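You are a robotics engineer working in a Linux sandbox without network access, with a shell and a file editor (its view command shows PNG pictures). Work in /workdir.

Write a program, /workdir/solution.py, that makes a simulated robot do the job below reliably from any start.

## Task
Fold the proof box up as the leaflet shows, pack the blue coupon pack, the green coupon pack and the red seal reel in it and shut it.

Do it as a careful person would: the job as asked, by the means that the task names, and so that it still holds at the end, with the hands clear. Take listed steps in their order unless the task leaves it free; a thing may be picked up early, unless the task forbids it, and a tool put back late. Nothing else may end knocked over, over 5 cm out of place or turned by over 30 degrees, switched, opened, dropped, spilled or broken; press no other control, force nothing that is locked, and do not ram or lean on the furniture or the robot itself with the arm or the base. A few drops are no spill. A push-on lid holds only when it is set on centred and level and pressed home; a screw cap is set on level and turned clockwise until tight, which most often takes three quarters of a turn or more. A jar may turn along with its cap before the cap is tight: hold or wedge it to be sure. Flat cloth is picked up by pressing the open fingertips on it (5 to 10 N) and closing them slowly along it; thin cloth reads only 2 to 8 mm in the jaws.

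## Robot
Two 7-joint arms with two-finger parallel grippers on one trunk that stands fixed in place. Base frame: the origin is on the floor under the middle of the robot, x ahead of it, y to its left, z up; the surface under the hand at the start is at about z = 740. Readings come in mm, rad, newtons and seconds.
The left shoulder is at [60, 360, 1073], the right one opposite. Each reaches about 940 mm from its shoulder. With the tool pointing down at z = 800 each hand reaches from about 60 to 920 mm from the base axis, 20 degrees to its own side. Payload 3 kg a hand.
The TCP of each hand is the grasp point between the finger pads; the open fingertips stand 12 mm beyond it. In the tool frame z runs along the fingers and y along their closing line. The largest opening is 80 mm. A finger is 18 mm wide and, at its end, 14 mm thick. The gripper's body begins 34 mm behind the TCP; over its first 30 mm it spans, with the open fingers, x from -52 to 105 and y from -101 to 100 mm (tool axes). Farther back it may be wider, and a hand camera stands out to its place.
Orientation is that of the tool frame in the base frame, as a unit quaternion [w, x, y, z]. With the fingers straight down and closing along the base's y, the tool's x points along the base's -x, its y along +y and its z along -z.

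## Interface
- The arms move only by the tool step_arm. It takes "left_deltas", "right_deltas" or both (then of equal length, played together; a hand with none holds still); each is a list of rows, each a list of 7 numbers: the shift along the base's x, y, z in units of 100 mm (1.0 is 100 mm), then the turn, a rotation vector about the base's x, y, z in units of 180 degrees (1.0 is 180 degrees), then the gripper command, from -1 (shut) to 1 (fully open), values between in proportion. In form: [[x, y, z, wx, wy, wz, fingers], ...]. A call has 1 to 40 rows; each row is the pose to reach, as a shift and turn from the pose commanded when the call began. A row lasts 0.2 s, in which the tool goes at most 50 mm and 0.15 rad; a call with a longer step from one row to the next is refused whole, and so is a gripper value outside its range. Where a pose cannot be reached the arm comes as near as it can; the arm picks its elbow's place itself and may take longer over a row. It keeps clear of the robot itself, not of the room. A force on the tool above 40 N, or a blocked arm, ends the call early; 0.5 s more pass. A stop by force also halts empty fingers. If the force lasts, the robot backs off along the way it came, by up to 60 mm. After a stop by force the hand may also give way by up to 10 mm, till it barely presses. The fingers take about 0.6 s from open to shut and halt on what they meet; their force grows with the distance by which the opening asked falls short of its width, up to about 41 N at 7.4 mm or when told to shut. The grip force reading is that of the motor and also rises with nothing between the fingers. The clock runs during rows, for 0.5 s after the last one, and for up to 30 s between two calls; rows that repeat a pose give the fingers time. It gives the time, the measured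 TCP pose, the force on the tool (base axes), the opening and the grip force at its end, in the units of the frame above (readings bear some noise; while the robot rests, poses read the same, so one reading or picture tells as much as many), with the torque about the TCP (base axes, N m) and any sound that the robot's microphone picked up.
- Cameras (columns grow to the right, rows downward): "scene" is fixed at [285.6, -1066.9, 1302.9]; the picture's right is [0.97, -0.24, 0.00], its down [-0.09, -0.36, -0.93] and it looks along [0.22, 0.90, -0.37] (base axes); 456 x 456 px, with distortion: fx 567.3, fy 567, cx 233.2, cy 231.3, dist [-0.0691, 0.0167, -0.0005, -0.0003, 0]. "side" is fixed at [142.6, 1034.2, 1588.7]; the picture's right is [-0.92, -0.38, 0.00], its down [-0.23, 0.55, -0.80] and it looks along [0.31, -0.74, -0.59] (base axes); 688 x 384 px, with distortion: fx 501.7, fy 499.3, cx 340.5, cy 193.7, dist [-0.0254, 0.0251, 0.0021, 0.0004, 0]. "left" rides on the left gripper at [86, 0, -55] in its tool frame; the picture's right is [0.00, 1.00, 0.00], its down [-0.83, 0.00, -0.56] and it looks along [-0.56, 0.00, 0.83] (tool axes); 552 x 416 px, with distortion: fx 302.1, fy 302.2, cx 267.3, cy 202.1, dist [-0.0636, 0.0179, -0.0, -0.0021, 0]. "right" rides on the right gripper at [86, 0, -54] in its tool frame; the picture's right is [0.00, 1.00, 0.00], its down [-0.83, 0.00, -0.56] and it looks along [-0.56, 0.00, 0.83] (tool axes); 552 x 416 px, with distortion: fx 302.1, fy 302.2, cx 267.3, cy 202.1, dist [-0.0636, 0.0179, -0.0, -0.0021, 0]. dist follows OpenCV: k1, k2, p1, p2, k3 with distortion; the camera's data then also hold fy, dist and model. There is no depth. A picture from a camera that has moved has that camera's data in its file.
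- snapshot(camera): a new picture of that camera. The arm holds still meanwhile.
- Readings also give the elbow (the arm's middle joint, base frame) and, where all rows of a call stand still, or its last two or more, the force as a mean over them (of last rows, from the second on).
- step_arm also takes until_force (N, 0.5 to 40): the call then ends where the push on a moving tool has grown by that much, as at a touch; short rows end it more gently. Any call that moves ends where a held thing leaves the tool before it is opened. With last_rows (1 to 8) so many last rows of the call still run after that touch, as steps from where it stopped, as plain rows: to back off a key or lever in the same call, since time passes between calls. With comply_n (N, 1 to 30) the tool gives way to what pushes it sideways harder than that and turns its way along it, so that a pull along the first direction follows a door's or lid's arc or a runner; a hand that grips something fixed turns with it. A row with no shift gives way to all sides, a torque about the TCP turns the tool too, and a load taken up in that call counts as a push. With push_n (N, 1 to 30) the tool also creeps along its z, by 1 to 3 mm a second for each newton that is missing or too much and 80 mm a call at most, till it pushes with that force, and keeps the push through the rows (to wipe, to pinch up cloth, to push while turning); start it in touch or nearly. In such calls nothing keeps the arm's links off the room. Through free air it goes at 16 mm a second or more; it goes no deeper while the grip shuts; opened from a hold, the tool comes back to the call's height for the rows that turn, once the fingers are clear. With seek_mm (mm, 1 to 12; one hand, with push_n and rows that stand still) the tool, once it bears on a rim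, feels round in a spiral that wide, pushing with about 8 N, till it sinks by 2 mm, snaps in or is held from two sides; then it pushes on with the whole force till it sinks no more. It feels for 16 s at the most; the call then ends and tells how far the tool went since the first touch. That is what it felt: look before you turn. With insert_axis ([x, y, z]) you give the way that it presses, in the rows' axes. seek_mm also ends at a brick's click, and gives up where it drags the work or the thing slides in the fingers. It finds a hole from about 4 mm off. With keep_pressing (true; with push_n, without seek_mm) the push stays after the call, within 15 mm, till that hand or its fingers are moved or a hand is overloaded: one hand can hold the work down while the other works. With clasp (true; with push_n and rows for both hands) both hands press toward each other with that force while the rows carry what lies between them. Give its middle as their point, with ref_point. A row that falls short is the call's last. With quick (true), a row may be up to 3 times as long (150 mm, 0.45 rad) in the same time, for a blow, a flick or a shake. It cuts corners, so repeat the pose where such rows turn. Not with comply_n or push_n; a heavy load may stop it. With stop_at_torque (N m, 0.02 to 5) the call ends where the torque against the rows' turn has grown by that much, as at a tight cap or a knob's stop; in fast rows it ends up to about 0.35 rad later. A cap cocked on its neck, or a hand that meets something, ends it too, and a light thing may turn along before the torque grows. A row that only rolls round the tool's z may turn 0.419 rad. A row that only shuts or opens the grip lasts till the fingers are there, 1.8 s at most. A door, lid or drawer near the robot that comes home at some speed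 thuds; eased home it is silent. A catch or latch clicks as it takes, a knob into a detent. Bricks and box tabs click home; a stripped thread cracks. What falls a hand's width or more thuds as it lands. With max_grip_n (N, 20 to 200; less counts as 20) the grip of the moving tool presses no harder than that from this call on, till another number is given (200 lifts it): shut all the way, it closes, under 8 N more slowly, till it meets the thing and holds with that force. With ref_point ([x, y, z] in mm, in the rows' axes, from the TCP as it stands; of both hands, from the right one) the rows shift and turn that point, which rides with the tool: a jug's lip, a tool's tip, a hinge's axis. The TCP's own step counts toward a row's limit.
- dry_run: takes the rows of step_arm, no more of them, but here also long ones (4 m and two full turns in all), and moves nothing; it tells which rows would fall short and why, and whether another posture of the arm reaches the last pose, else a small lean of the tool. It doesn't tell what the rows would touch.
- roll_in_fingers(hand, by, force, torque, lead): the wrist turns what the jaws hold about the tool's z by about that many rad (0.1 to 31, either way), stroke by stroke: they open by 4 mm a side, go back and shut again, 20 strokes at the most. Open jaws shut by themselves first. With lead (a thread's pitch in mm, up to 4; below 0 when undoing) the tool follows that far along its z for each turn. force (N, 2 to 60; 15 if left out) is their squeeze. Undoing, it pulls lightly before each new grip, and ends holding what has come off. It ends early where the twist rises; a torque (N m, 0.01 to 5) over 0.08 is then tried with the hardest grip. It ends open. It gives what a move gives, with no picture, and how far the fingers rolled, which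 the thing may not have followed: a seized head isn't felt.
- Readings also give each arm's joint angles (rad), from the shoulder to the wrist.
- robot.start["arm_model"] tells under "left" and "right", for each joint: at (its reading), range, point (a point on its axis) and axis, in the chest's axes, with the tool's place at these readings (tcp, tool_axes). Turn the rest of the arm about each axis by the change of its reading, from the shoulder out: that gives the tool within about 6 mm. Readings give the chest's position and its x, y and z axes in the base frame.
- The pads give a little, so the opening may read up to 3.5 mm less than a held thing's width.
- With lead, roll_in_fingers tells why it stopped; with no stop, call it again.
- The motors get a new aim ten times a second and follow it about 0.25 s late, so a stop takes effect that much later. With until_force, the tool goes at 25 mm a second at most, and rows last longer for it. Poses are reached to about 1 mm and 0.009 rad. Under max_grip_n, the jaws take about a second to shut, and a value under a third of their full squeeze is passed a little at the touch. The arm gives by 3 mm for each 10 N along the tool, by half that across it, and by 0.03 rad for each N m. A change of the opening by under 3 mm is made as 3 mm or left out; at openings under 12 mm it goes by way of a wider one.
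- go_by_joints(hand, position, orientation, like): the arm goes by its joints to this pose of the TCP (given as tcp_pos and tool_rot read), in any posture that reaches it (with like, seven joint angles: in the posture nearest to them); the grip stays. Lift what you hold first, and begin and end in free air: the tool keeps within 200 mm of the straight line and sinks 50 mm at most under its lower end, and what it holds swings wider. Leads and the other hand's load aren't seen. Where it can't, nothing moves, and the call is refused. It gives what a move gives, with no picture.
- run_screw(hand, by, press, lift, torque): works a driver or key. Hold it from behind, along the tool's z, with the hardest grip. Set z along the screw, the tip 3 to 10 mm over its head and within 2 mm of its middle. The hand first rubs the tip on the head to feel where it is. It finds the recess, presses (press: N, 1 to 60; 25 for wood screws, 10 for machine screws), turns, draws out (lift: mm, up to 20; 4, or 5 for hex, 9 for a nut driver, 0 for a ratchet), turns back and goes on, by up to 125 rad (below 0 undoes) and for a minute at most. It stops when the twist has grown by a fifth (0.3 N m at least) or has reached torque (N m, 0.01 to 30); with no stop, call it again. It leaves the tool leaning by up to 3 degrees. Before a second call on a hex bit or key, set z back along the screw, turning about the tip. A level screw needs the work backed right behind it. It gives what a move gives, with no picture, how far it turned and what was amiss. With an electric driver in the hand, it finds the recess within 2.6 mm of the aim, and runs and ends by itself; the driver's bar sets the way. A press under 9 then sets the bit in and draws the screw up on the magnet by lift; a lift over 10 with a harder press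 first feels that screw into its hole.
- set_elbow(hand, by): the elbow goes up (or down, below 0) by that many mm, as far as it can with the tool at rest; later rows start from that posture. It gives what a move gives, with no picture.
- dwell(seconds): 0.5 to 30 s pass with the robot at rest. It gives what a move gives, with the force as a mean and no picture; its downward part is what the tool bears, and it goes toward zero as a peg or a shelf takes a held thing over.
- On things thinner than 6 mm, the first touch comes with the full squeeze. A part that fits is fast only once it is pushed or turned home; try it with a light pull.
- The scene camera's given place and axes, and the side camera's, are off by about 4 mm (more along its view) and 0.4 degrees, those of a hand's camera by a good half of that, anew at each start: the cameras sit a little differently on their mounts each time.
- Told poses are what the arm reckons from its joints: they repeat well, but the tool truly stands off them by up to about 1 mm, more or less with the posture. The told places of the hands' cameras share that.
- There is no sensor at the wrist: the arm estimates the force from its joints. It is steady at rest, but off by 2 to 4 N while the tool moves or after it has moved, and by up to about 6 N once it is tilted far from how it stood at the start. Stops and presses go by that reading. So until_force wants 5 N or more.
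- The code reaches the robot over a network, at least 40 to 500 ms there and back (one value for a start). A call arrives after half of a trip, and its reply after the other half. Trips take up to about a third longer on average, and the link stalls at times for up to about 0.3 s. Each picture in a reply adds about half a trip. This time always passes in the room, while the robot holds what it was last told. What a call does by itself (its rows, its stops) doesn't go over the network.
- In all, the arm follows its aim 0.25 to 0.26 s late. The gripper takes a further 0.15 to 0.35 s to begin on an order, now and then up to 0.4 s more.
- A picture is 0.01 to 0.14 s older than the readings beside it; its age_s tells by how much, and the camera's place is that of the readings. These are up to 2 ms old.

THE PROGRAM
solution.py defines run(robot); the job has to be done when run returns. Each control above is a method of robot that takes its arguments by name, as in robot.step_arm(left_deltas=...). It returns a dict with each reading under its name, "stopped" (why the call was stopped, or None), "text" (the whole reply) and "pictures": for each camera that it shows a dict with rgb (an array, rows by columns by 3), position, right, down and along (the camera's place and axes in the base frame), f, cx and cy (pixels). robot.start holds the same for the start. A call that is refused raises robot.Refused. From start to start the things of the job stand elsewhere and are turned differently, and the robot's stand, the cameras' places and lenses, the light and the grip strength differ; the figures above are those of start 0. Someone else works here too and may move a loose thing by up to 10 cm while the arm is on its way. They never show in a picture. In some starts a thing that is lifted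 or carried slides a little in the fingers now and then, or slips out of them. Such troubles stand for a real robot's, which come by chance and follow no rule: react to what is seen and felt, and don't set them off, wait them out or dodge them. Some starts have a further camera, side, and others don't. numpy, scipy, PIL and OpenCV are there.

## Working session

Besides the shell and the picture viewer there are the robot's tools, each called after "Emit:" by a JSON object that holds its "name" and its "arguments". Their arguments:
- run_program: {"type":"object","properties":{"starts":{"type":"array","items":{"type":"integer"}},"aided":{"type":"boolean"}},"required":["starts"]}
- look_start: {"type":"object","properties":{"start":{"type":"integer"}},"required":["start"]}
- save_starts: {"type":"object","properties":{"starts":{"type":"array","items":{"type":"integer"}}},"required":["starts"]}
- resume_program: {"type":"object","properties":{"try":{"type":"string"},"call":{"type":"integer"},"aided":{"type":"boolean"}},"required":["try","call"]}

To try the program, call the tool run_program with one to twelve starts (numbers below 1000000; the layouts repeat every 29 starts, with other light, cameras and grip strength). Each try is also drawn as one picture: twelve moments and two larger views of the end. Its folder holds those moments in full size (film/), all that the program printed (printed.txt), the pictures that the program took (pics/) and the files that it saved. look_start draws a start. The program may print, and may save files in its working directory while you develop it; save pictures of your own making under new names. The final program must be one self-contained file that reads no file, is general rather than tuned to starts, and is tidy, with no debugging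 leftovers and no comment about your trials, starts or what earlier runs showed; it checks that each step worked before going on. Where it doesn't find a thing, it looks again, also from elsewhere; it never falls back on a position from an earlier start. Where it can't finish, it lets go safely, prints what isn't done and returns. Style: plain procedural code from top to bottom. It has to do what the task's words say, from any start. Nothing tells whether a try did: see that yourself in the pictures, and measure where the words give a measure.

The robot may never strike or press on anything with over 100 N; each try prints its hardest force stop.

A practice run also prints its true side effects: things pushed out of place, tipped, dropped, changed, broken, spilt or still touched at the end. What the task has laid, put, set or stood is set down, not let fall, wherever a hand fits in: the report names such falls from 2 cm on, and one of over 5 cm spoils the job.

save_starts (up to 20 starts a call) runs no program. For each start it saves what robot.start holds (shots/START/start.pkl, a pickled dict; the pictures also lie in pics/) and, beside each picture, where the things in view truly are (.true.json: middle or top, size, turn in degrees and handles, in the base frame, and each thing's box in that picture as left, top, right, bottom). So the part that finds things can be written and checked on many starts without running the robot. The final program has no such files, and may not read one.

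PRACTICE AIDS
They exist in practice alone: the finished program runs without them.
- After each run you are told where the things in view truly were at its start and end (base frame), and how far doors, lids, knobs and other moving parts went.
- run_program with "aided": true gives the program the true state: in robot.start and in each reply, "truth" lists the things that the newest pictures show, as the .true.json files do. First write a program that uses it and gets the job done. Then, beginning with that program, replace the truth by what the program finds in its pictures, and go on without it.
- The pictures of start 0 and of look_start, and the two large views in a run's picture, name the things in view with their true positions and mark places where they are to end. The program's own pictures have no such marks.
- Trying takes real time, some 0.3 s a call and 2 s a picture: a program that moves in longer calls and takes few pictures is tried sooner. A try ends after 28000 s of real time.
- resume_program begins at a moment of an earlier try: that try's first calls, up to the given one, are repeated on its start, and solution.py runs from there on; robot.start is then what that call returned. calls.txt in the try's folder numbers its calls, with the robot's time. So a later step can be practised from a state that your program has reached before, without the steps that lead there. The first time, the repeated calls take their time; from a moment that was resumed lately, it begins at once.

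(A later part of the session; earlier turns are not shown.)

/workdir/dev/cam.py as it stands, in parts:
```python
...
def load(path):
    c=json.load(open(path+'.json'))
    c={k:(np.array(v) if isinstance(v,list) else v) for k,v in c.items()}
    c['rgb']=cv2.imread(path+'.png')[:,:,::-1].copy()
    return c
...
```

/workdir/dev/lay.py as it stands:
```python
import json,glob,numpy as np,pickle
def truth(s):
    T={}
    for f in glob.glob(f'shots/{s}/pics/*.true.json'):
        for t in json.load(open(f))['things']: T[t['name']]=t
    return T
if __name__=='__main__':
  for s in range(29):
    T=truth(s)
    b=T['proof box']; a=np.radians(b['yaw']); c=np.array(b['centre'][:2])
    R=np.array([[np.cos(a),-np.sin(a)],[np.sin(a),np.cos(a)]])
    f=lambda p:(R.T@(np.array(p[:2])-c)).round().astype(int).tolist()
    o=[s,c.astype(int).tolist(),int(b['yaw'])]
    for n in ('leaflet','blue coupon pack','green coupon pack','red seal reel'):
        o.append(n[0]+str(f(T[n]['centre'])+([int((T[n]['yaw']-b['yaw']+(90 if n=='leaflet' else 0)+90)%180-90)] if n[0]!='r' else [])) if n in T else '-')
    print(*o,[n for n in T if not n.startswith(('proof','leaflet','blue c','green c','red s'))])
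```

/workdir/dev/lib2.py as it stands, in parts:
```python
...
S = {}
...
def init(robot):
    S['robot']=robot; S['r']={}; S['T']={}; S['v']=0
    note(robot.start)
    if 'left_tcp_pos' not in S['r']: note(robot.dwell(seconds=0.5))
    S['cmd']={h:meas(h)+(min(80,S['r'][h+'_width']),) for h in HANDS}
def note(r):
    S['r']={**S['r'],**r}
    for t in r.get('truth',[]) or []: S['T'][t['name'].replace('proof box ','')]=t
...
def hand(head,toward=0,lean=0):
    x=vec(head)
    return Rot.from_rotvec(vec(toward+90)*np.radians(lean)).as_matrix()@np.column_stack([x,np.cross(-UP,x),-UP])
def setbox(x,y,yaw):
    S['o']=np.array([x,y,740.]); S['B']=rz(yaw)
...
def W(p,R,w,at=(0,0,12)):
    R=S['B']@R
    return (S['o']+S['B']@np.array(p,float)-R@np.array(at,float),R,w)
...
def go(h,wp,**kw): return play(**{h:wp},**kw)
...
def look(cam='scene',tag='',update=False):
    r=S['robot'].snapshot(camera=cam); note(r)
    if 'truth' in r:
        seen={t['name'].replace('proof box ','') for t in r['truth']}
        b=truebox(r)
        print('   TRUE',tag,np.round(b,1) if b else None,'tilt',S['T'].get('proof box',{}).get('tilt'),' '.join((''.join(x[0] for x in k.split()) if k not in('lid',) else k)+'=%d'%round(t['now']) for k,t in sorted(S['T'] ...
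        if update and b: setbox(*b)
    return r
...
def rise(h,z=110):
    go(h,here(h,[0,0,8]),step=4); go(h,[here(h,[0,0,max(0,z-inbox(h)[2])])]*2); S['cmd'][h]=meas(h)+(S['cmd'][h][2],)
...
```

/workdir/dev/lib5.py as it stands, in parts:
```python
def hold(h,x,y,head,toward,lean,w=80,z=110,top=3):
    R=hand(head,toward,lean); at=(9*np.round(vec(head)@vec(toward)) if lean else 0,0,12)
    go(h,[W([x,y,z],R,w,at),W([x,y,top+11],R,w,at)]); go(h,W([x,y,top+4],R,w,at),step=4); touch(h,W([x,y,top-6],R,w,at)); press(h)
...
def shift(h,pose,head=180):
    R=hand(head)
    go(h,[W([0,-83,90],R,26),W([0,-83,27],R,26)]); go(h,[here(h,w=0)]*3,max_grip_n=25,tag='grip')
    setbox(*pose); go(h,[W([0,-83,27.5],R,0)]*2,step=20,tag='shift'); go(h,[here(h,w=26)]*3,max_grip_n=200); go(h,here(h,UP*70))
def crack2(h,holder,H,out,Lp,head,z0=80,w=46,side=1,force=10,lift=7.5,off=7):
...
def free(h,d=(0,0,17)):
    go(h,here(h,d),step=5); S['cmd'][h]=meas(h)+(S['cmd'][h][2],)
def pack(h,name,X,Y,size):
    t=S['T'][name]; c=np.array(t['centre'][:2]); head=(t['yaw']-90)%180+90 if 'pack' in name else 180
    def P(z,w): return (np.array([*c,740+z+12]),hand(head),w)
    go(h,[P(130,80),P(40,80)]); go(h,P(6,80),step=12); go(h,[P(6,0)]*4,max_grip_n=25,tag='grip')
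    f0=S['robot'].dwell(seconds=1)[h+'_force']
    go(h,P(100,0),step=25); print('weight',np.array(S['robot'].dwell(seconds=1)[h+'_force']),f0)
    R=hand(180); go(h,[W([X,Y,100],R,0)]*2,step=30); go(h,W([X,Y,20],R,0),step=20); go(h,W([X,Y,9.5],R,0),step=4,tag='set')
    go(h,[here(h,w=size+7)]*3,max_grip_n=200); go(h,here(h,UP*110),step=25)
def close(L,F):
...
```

Emit:
{"name": "resume_program", "arguments": {"try": "runs/051_start22", "call": 293, "aided": true}}

```text
start 22: the program ran to its end; ended at 605 s after 51 calls; force stops 0; side effects: none; picture: runs/052_start22/film.png
truly, at the start (base frame, mm): proof box middle [510.0, -61.0, 741.0], turned 1.0 degrees; blue coupon pack middle [430.0, 335.0, 750.0], turned 130.0 degrees; proof box inside top [510.0, -59.0, 743.0], turned 1.0 degrees; green coupon pack middle [722.0, 280.0, 750.0], turned 160.0 degrees; red seal reel middle [462.0, -420.0, 751.0], turned 150.0 degrees; leaflet middle [796.0, -174.0, 873.0], turned -97.0 degrees; proof box right front ear middle [627.0, -172.0, 741.0], turned to -0.0 degrees (shut 90.0, open 0.0); proof box inner wall middle [512.0, -226.0, 741.0], turned to 0.0 degrees (shut 90.0, open 0.0); proof box wall top middle [512.0, -199.0, 741.0], turned to -0.0 degrees (shut 90.0, open 0.0); proof box front wall middle [511.0, -172.0, 741.0], turned to -0.0 degrees (shut 90.0, open 0.0); proof box lid flap middle [506.0, 256.0, 741.0], turned to 0.0 degrees (shut 90.0, open 0.0); proof box lid middle [507.0, 155.0, 741.0], turned to 0.0 degrees (shut 90.0, open 0.0); proof box right side middle [626.0, -60.0, 741.0], turned to 0.0 degrees (shut 90.0, open 0.0); proof box left lid wing middle [402.0, 157.0, 741.0], turned to 0.0 degrees (shut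 90.0, open 0.0); proof box left front ear middle [396.0, -175.0, 741.0], turned to -0.0 degrees (shut 90.0, open 0.0); proof box right lid wing middle [613.0, 160.0, 741.0], turned to 0.0 degrees (shut 90.0, open 0.0)
truly, at the end (base frame, mm): proof box middle [518.0, -225.0, 741.0], turned 1.0 degrees; blue coupon pack middle [542.0, -182.0, 753.0], turned -179.0 degrees; proof box inside top [518.0, -223.0, 743.0], turned 1.0 degrees; green coupon pack middle [543.0, -251.0, 753.0], turned -179.0 degrees; red seal reel middle [466.0, -225.0, 754.0], turned 151.0 degrees; proof box wall top middle [520.0, -309.0, 790.0], turned to 88.5 degrees (shut 90.0, open 0.0); proof box front wall middle [520.0, -312.0, 766.0], turned to 89.4 degrees (shut 90.0, open 0.0); proof box inner wall middle [520.0, -305.0, 766.0], turned to 90.6 degrees (shut 90.0, open 0.0); proof box lid flap middle [520.0, -301.0, 763.0], turned to 87.7 degrees (shut 90.0, open 0.0); proof box lid middle [518.0, -220.0, 786.0], turned to 92.5 degrees (shut 90.0, open 0.0); proof box back wall middle [516.0, -138.0, 766.0], turned to 89.8 degrees (shut 90.0, open 0.0); proof box left lid wing middle [431.0, -224.0, 768.0], turned to 89.1 degrees (shut 90.0, open 0.0); proof box right back ear middle [581.0, -140.0, 766.0], turned to 89.6 degrees (shut 90.0, open 0.0); proof box left side middle [426.0, -227.0, 766.0], turned to 89.4 degrees (shut 90.0, open 0.0); proof box left back ear middle [451.0, -143.0, 766.0], turned to 89.6 degrees (shut 90.0, open 0.0); proof box right lid wing middle [605.0, -220.0, 768.0], turned to 89.1 degrees (shut 90.0, open 0.0)
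truly, parts that move: proof box right front ear turns from 90 (shut) to 0 (open) degrees: -0 at the start, -0 to -0 on the way, -0 at the end; proof box inner wall turns from 90 (shut) to 0 (open) degrees: 0 at the start, 0 to 91 on the way, 90.6 at the end; proof box wall top turns from 90 (shut) to 0 (open) degrees: -0 at the start, -0 to 90 on the way, 88.5 at the end; proof box front wall turns from 90 (shut) to 0 (open) degrees: -0 at the start, -0 to 89.8 on the way, 89.4 at the end; proof box lid flap turns from 90 (shut) to 0 (open) degrees: 0 at the start, 0 to 116.1 on the way, 87.7 at the end; proof box lid turns from 90 (shut) to 0 (open) degrees: 0 at the start, 0 to 92.5 on the way, 92.5 at the end; proof box right side turns from 90 (shut) to 0 (open) degrees: 0 at the start, 0 to 89.4 on the way, 89.4 at the end; proof box left lid wing turns from 90 (shut) to 0 (open) degrees: 0 at the start, 0 to 151.5 on the way, 89.1 at the end
  spy 91.9 pivot [  0.7 296.4   9. ] A [-36.  297.8   7.7] B [ 37.6 302.9   1.8] F [-0.2  4.8  0.5]
  spy 101.9 pivot [  0.7 296.4   9. ] A [-36.  301.8   8. ] B [ 37.6 297.2   2.1] F [-1.2  2.7 -2.5]
crack z 0.7 e 1.9 [8. 7. 7. 6. 7. 4.]
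[533] 90 l tip [  0.4 117.  148.5] err [ 0.4  0.2 -0.4] rot 0.2 F [ 0.7 -1.4  0.8] w 46.4 
   TRUE  [ 516.8 -215.8    0.6] tilt 0 bw=69 fw=90 iw=91 lbe=88 llw=89 ls=90 lid=17 lf=67 rlw=89 rs=89 wt=88
[534] 130 l tip [ 0.9 55.  96.9] err [ 0.9 -0.4  1.2] rot 0.5 F [0.4 0.1 2.2] w 46.2 
   TRUE  [ 516.9 -216.     0.7] tilt 0 bw=90 fw=89 iw=91 lbe=90 llw=89 lid=36 lf=67 rbe=90 rlw=89 rs=89 wt=89
[537] back r tip [   0.2 -131.7   66.4] err [0.3 0.2 0.2] rot 0.1 F [-0.8  1.9 -1.2] w 79.6 
   TRUE free [ 516.1 -216.7    0.7] tilt 0 bw=90 fw=89 iw=91 lbe=90 llw=89 ls=90 lid=36 lf=67 rbe=90 rlw=89 wt=89
[539] 164 l tip [ 0.8 39.3 65.6] err [ 0.8 -0.2  0.1] rot 0.3 F [ 2.4 -0.5  2.5] w 46.2 
   TRUE 164 [ 516.4 -218.7    1. ] tilt 0 bw=90 fw=89 iw=91 lbe=90 llw=89 lid=72 lf=67 rbe=90 rlw=89 rs=89 wt=89
[543] push r tip [  0.2 -81.2  61.5] err [ 0.3 -0.3 -0.7] rot 0.3 F [-0.7 -1.9 -4.7] w 79.6 
   TRUE push [ 516.6 -219.4    0.9] tilt 0 bw=90 fw=89 iw=91 lbe=90 llw=89 lid=69 lf=101 rbe=90 rlw=89 rs=89 wt=89
[545] 173 l tip [ 1.7 38.4 59.9] err [1.6 1.2 3.1] rot 0.4 F [1.4 3.9 6. ] w 46.4 
   TRUE 173 [ 517.6 -222.7    1. ] tilt 0 bw=88 fw=89 iw=91 lbe=89 llw=89 lid=81 lf=109 rbe=89 rlw=89 rs=89 wt=89
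   TRUE free [ 517.6 -222.7    1. ] tilt 0 bw=89 fw=89 iw=91 lbe=90 llw=89 lid=82 lf=94 rbe=90 rlw=89 rs=89 wt=89
[548] 180 l tip [ 1.6 36.1 51.4] err [ 1.5 -0.2  1.6] rot 0.5 F [0.3 3.4 3.4] w 46.2 
   TRUE 180 [ 518.4 -224.7    1. ] tilt 0 bw=90 fw=89 iw=91 lbe=90 llw=89 lid=91 lf=90 rbe=90 rlw=89 rs=89 wt=89
[550] press l tip [ 1.8 36.2 50.7] err [ 1.7 -0.1 12.9] rot 0.3 F [1.2 1.7 1.5] w 46.2 TOUCH
   TRUE pressed [ 518.6 -224.7    1. ] tilt 0 bw=90 fw=89 iw=91 lbe=90 llw=89 lid=92 lf=88 rbe=90 rlw=89 rs=89 wt=89
   TRUE  [ 517.9 -225.3    1.4] tilt 0 bw=90 fw=89 iw=91 lbe=90 llw=89 lid=92 lf=88 rbe=90 rlw=89 rs=89 wt=88
   TRUE  [ 517.9 -225.3    1.2] tilt 0 bw=90 fw=89 iw=91 lbe=90 llw=89 ls=89 lid=92 lf=88 rbe=90 rlw=89 wt=88
   TRUE off [ 517.9 -225.3    1.2] tilt 0 bw=90 fw=89 iw=91 lbe=90 llw=89 ls=89 lid=92 lf=88 rbe=90 rlw=89 wt=88
   TRUE  [ 517.9 -225.3    1.2] tilt 0 bw=90 fw=89 iw=91 lbe=90 llw=89 ls=89 lid=92 lf=88 rbe=90 rlw=89 wt=88
```

```bash
cd /workdir
cat > dev/e5.py <<'EOF'
def run(robot):
    init(robot); setbox(514,-60.4,1.0); S['peek']=0
    L,F='left','right'
    R=hand(180)
    free(L); rise(L); go(L,W([0,330,130],hand(90),46)); go(F,W([0,-83,130],R,26))
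    shift(F,(510,-114,0)); look(F,update=True)
    hold(F,0,-85,270,270,40,top=51)
    P,pre=crack2(L,F,(0,86.5),90,250,90,force=6)
    def K(a):
        b=np.radians(np.interp(a,[0,30,86,115,180],[0,20,69,90,90])); c,s=np.cos(np.radians(a)),np.sin(np.radians(a))
        lean=np.interp(a,[2,17,30,90,130],[0,20,45,45,30]); ov=np.interp(a,[2,10,25,60,110],[5.5,6,20,25,150]); k=np.clip((a-10)/20,0,1)
        d=np.radians(max(a,90-lean)); rr=202-pre*(1-k)
        return P(48*np.cos(b)+rr*c+1.5*s-ov*np.cos(d),1+48*np.sin(b)+rr*s-1.5*c-ov*np.sin(d),k,lean)
    for a in (3.5,6,9): go(L,K(a),step=5)
    look(F,'9')
    go(L,[K(a) for a in (15,20,25)],step=12); look(F,'25')
    go(L,[K(a) for a in (35,45,55,65)],step=25); look(F,'65')
    go(L,[K(a) for a in (75,85,95)],step=25); look(F,'95')
    go(L,[K(a) for a in (102,110)],step=25); look(F,'110')
    go(L,[K(a) for a in (100,90,80,70,60,50)],step=25); look(F,'50')
    go(L,W([0,340,130],hand(90,90,30),46)); look(F,'off'); look('scene')
    go(L,[W([0,340,270],hand(90),80),W([0,200,270],hand(90),80)]); go(L,W([0,200,60],hand(90),80),step=20); look(F,'60')
    hold(L,0,200,90,0,0,z=60); look(F,'flat'); note(robot.dwell(seconds=5))
    free(L); rise(L,150); look(F,'up'); free(F); rise(F); look(F,'free'); look(L); look('scene')
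EOF
cat dev/lib2.py dev/lib4.py dev/lib5.py dev/e5.py > solution.py
```

```text
(no output)
```

Emit:
{"name": "resume_program", "arguments": {"try": "runs/036_start22", "call": 166, "aided": true}}

```text
start 22: the program ran to its end; ended at 371 s after 62 calls; force stops 0; side effects: none; picture: runs/053_start22/film.png
truly, at the start (base frame, mm): proof box middle [510.0, -61.0, 741.0], turned 1.0 degrees; blue coupon pack middle [430.0, 335.0, 750.0], turned 130.0 degrees; proof box inside top [510.0, -59.0, 743.0], turned 1.0 degrees; green coupon pack middle [722.0, 280.0, 750.0], turned 160.0 degrees; red seal reel middle [462.0, -420.0, 751.0], turned 150.0 degrees; leaflet middle [796.0, -174.0, 873.0], turned -97.0 degrees; proof box right front ear middle [627.0, -172.0, 741.0], turned to -0.0 degrees (shut 90.0, open 0.0); proof box inner wall middle [512.0, -226.0, 741.0], turned to 0.0 degrees (shut 90.0, open 0.0); proof box wall top middle [512.0, -199.0, 741.0], turned to -0.0 degrees (shut 90.0, open 0.0); proof box front wall middle [511.0, -172.0, 741.0], turned to -0.0 degrees (shut 90.0, open 0.0); proof box lid flap middle [506.0, 256.0, 741.0], turned to 0.0 degrees (shut 90.0, open 0.0); proof box lid middle [507.0, 155.0, 741.0], turned to 0.0 degrees (shut 90.0, open 0.0); proof box right side middle [626.0, -60.0, 741.0], turned to 0.0 degrees (shut 90.0, open 0.0); proof box left lid wing middle [402.0, 157.0, 741.0], turned to 0.0 degrees (shut 90.0, open 0.0); proof box left front ear middle [396.0, -175.0, 741.0], turned to -0.0 degrees (shut 90.0, open 0.0); proof box right lid wing middle [613.0, 160.0, 741.0], turned to 0.0 degrees (shut 90.0, open 0.0)
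truly, at the end (base frame, mm): proof box middle [511.0, -115.0, 741.0], turned -1.0 degrees; blue coupon pack middle [430.0, 335.0, 750.0], turned 130.0 degrees; proof box inside top [511.0, -114.0, 743.0], turned -1.0 degrees; green coupon pack middle [722.0, 280.0, 750.0], turned 160.0 degrees; red seal reel middle [462.0, -420.0, 751.0], turned 150.0 degrees; proof box wall top middle [510.0, -199.0, 790.0], turned to 89.9 degrees (shut 90.0, open 0.0); proof box inner wall middle [510.0, -195.0, 766.0], turned to 89.2 degrees (shut 90.0, open 0.0); proof box front wall middle [510.0, -202.0, 766.0], turned to 89.4 degrees (shut 90.0, open 0.0); proof box right front ear middle [573.0, -199.0, 766.0], turned to 89.6 degrees (shut 90.0, open 0.0); proof box left front ear middle [448.0, -198.0, 766.0], turned to 89.6 degrees (shut 90.0, open 0.0); proof box lid middle [513.0, 100.0, 753.0], turned to 5.2 degrees (shut 90.0, open 0.0); proof box right side middle [603.0, -116.0, 766.0], turned to 89.3 degrees (shut 90.0, open 0.0); proof box left side middle [419.0, -114.0, 766.0], turned to 89.6 degrees (shut 90.0, open 0.0); proof box lid flap middle [514.0, 201.0, 765.0], turned to 0.1 degrees (shut 90.0, open 0.0); proof box left lid wing middle [408.0, 105.0, 753.0], turned to 0.2 degrees (shut 90.0, open 0.0); proof box right lid wing middle [619.0, 102.0, 753.0], turned to 0.2 degrees (shut 90.0, open 0.0)
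truly, parts that move: proof box right front ear turns from 90 (shut) to 0 (open) degrees: -0 at the start, -0 to 89.6 on the way, 89.6 at the end; proof box inner wall turns from 90 (shut) to 0 (open) degrees: 0 at the start, 0 to 90.5 on the way, 89.2 at the end; proof box wall top turns from 90 (shut) to 0 (open) degrees: -0 at the start, -0 to 90.1 on the way, 89.9 at the end; proof box front wall turns from 90 (shut) to 0 (open) degrees: -0 at the start, -0 to 90.6 on the way, 89.4 at the end; proof box lid flap turns from 90 (shut) to 0 (open) degrees: 0 at the start, -1.2 to 4.6 on the way, 0.1 at the end; proof box lid turns from 90 (shut) to 0 (open) degrees: 0 at the start, 0 to 102.5 on the way, 5.2 at the end; proof box right side turns from 90 (shut) to 0 (open) degrees: 0 at the start, 0 to 89.3 on the way, 89.3 at the end; proof box left lid wing turns from 90 (shut) to 0 (open) degrees: 0 at the start, 0 to 0.3 on the way, 0.2 at the end
[306] grip r tip [  0.1 -83.1  26.6] err [ 0.1 -0.1 -0.4] rot 0.1 F [-2.   1.4 -2. ] w 9.4 
[307] shift r tip [  0.4 -83.3  27.1] err [ 0.4 -0.3 -0.4] rot 0.2 F [-0.3  1.7 -0.2] w 9.4 
   TRUE  [ 510.6 -113.5   -0.3] tilt 0 fw=89 iw=90 lbe=88 lfe=90 ls=90 rbe=87 rs=89 wt=89
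crack z 0.9 e 1.3 [7. 7. 6. 5. 8. 4.]
   TRUE 9 [ 511.4 -114.1   -0.5] tilt 0 fw=90 iw=90 lbe=88 ls=90 lid=5 rbe=87 rs=89 wt=89
   TRUE 25 [ 511.7 -115.9   -0.6] tilt 0 fw=91 iw=90 lbe=88 ls=90 lid=25 lf=5 rbe=87 rs=89 wt=89
   TRUE 65 [ 511.7 -115.9   -0.6] tilt 0 fw=90 iw=89 lbe=88 ls=90 lid=31 lf=2 rbe=87 rs=89 wt=90
   TRUE 95 [ 511.6 -115.8   -0.5] tilt 0 bw=28 fw=90 iw=89 lbe=88 ls=90 lid=80 lf=1 rs=89 wt=90
   TRUE 110 [ 511.6 -115.8   -0.5] tilt 0 bw=24 fw=90 iw=89 lbe=88 lid=102 lf=1 rbe=87 rs=89 wt=90
   TRUE 50 [ 511.7 -115.9   -0.6] tilt 0 fw=90 iw=89 lbe=88 ls=90 lid=47 lf=1 rbe=87 rs=89 wt=90
   TRUE off [ 511.6 -115.8   -0.5] tilt 0 bw=12 fw=90 iw=89 lbe=88 ls=90 lid=47 lf=1 rbe=87 rs=89 wt=90
   TRUE  [ 511.6 -115.8   -0.5] tilt 0 bw=12 fw=90 iw=89 lbe=88 ls=90 lid=47 lf=1 rbe=87 rs=89 wt=90
   TRUE 60 [ 511.6 -115.7   -0.5] tilt 0 fw=90 iw=89 lbe=88 ls=90 lid=36 lf=4 rbe=87 rs=89 wt=90
   TRUE flat [ 511.6 -115.7   -0.5] tilt 0 fw=90 iw=89 lbe=88 ls=90 rbe=87 rs=89 wt=90
   TRUE up [ 511.6 -115.7   -0.5] tilt 0 bw=2 fw=90 iw=89 lbe=88 ls=90 lid=5 rbe=87 rs=89 wt=90
   TRUE free [ 510.9 -115.2   -0.6] tilt 0 bw=2 fw=89 iw=89 lbe=88 ls=90 lid=5 rbe=87 rs=89 wt=90
   TRUE  [ 511.  -115.1   -0.6] tilt 0 fw=89 iw=89 lfe=90 ls=90 lid=5 rfe=90 rs=89 wt=90
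   TRUE  [ 511.  -115.1   -0.6] tilt 0 fw=89 iw=89 lfe=90 ls=90 lid=5 rfe=90 rs=89 wt=90
```

```bash
cd /workdir
grep -h -o "stopped[^\]*\|out of reach.*\|arm would.*" runs/*/printed.txt | cut -c1-170 | sed 's/[0-9]\+/N/g' | sort | uniq -c | sort -rn | head; grep -h "meet" runs/042*/printed.txt | cut -c1-400; python3 - <<'EOF'
import sys; sys.path.insert(0,'dev')
from lay import truth
import pickle,numpy as np
z=set()
for s in range(29):
    T=truth(s); d=pickle.load(open(f'shots/{s}/start.pkl','rb'))
    z.add((tuple(T['proof box']['size']),tuple(T['proof box']['foot_top_z']),tuple(T['blue coupon pack']['size']),tuple(T['green coupon pack']['size']),tuple(T['red seal reel']['size'])))
    print(s,np.round(d['left_tcp_pos']),np.round(d['right_tcp_pos']),d['left_tool_rot']==d['right_tool_rot'],np.round(d['chest position']),list(d['pictures']),d['pictures']['left']['rgb'].shape[:2],round(d['pictures']['left']['f'])) if s%4==0 else 0
print(z)
EOF
```

```text
     24 out of reach, approached as far as the arm can: row N (row N: the arm would meet the robot's body; short by N.N mm and N.N rad)
     13 stopped in row N (right hand): the force on the tool passed its limit at N N (the readings are from after the stop); the commanded pose is now the measured one
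      8 stopped in row N (right hand): the arm was blocked (hand on the robot's body); the commanded pose is now the measured one
      7 stopped in row N (right hand): the force on the tool passed its limit at N N (the reading
      7 stopped in row N (right hand): the force on the tool changed by as much as was asked; the 
      6 stopped in row N (left hand): the force on the tool changed by as much as was asked; the c
      5 stopped in row N (left hand): the force on the tool passed its limit at N N (the readings
      3 stopped in row N (right hand): the force on the tool passed its limit at N N (the readings are from after the stop) (hand on the robot's body); the commanded pose is now
      3 out of reach, approached as far as the arm can: row N (row N: the arm would meet the other arm; short by N.N mm and N.N rad) stops so far: N, the hardest at N N
      3 out of reach, approached as far as the arm can: row N (row N: the arm would meet the other arm; short by N.N mm and N.N rad)
[348]  r tip [-146.   221.3  110.7] err [-0.5 -4.1 98.8] rot 0.5 F [-1.7  0.2 -1.8] w 60.0  right hand out of reach, approached as far as the arm can: row 1 (row 1: the arm would meet the other arm; short by 4.0 mm and 0.017 rad)
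0 [479. 279. 972.] [ 613. -134. 1010.] True [  -0.   -0. 1073.] ['scene', 'right', 'left', 'side'] (416, 552) 302
4 [ 488.  158. 1056.] [ 552. -322. 1030.] True [   0.   -0. 1073.] ['scene', 'right', 'left', 'side'] (416, 552) 302
8 [622. 125. 996.] [ 447. -293. 1030.] False [   0.    0. 1073.] ['scene', 'right', 'left', 'side'] (416, 552) 302
12 [ 499.  191. 1059.] [ 534. -221.  985.] True [   0.   -0. 1073.] ['scene', 'right', 'left', 'side'] (416, 552) 302
16 [ 666.  124. 1065.] [ 442. -306. 1034.] False [   0.    0. 1073.] ['scene', 'right', 'left', 'side'] (416, 552) 302
20 [600. 172. 998.] [ 424. -311.  983.] False [   0.   -0. 1073.] ['scene', 'right', 'left', 'side'] (416, 552) 302
24 [ 512.  433. 1081.] [ 597. -174. 1046.] False [  -0.    0. 1073.] ['scene', 'right', 'left', 'side'] (416, 552) 302
28 [ 520.  286. 1056.] [ 580. -216. 1076.] True [  -0.   -0. 1073.] ['scene', 'right', 'left', 'side'] (416, 552) 302
{((183.0, 173.0, 3.0), (740.0, 743.0), (95.0, 48.0, 21.0), (95.0, 48.0, 21.0), (52.0, 52.0, 22.0))}
```

```bash
cd /workdir; ls; ls dev
```

```text
dev
pics
runs
shots
solution.py
start0
a.png
b.png
c.png
cam.py
e1.py
e2.py
e2_front.py
e3.py
e4.py
e5.py
geo.py
lay.py
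lib0.py
lib1.py
lib2.py
lib3.py
lib4.py
lib5.py
lib5t.py
m1.png
m2.png
mont.py
top.py
```

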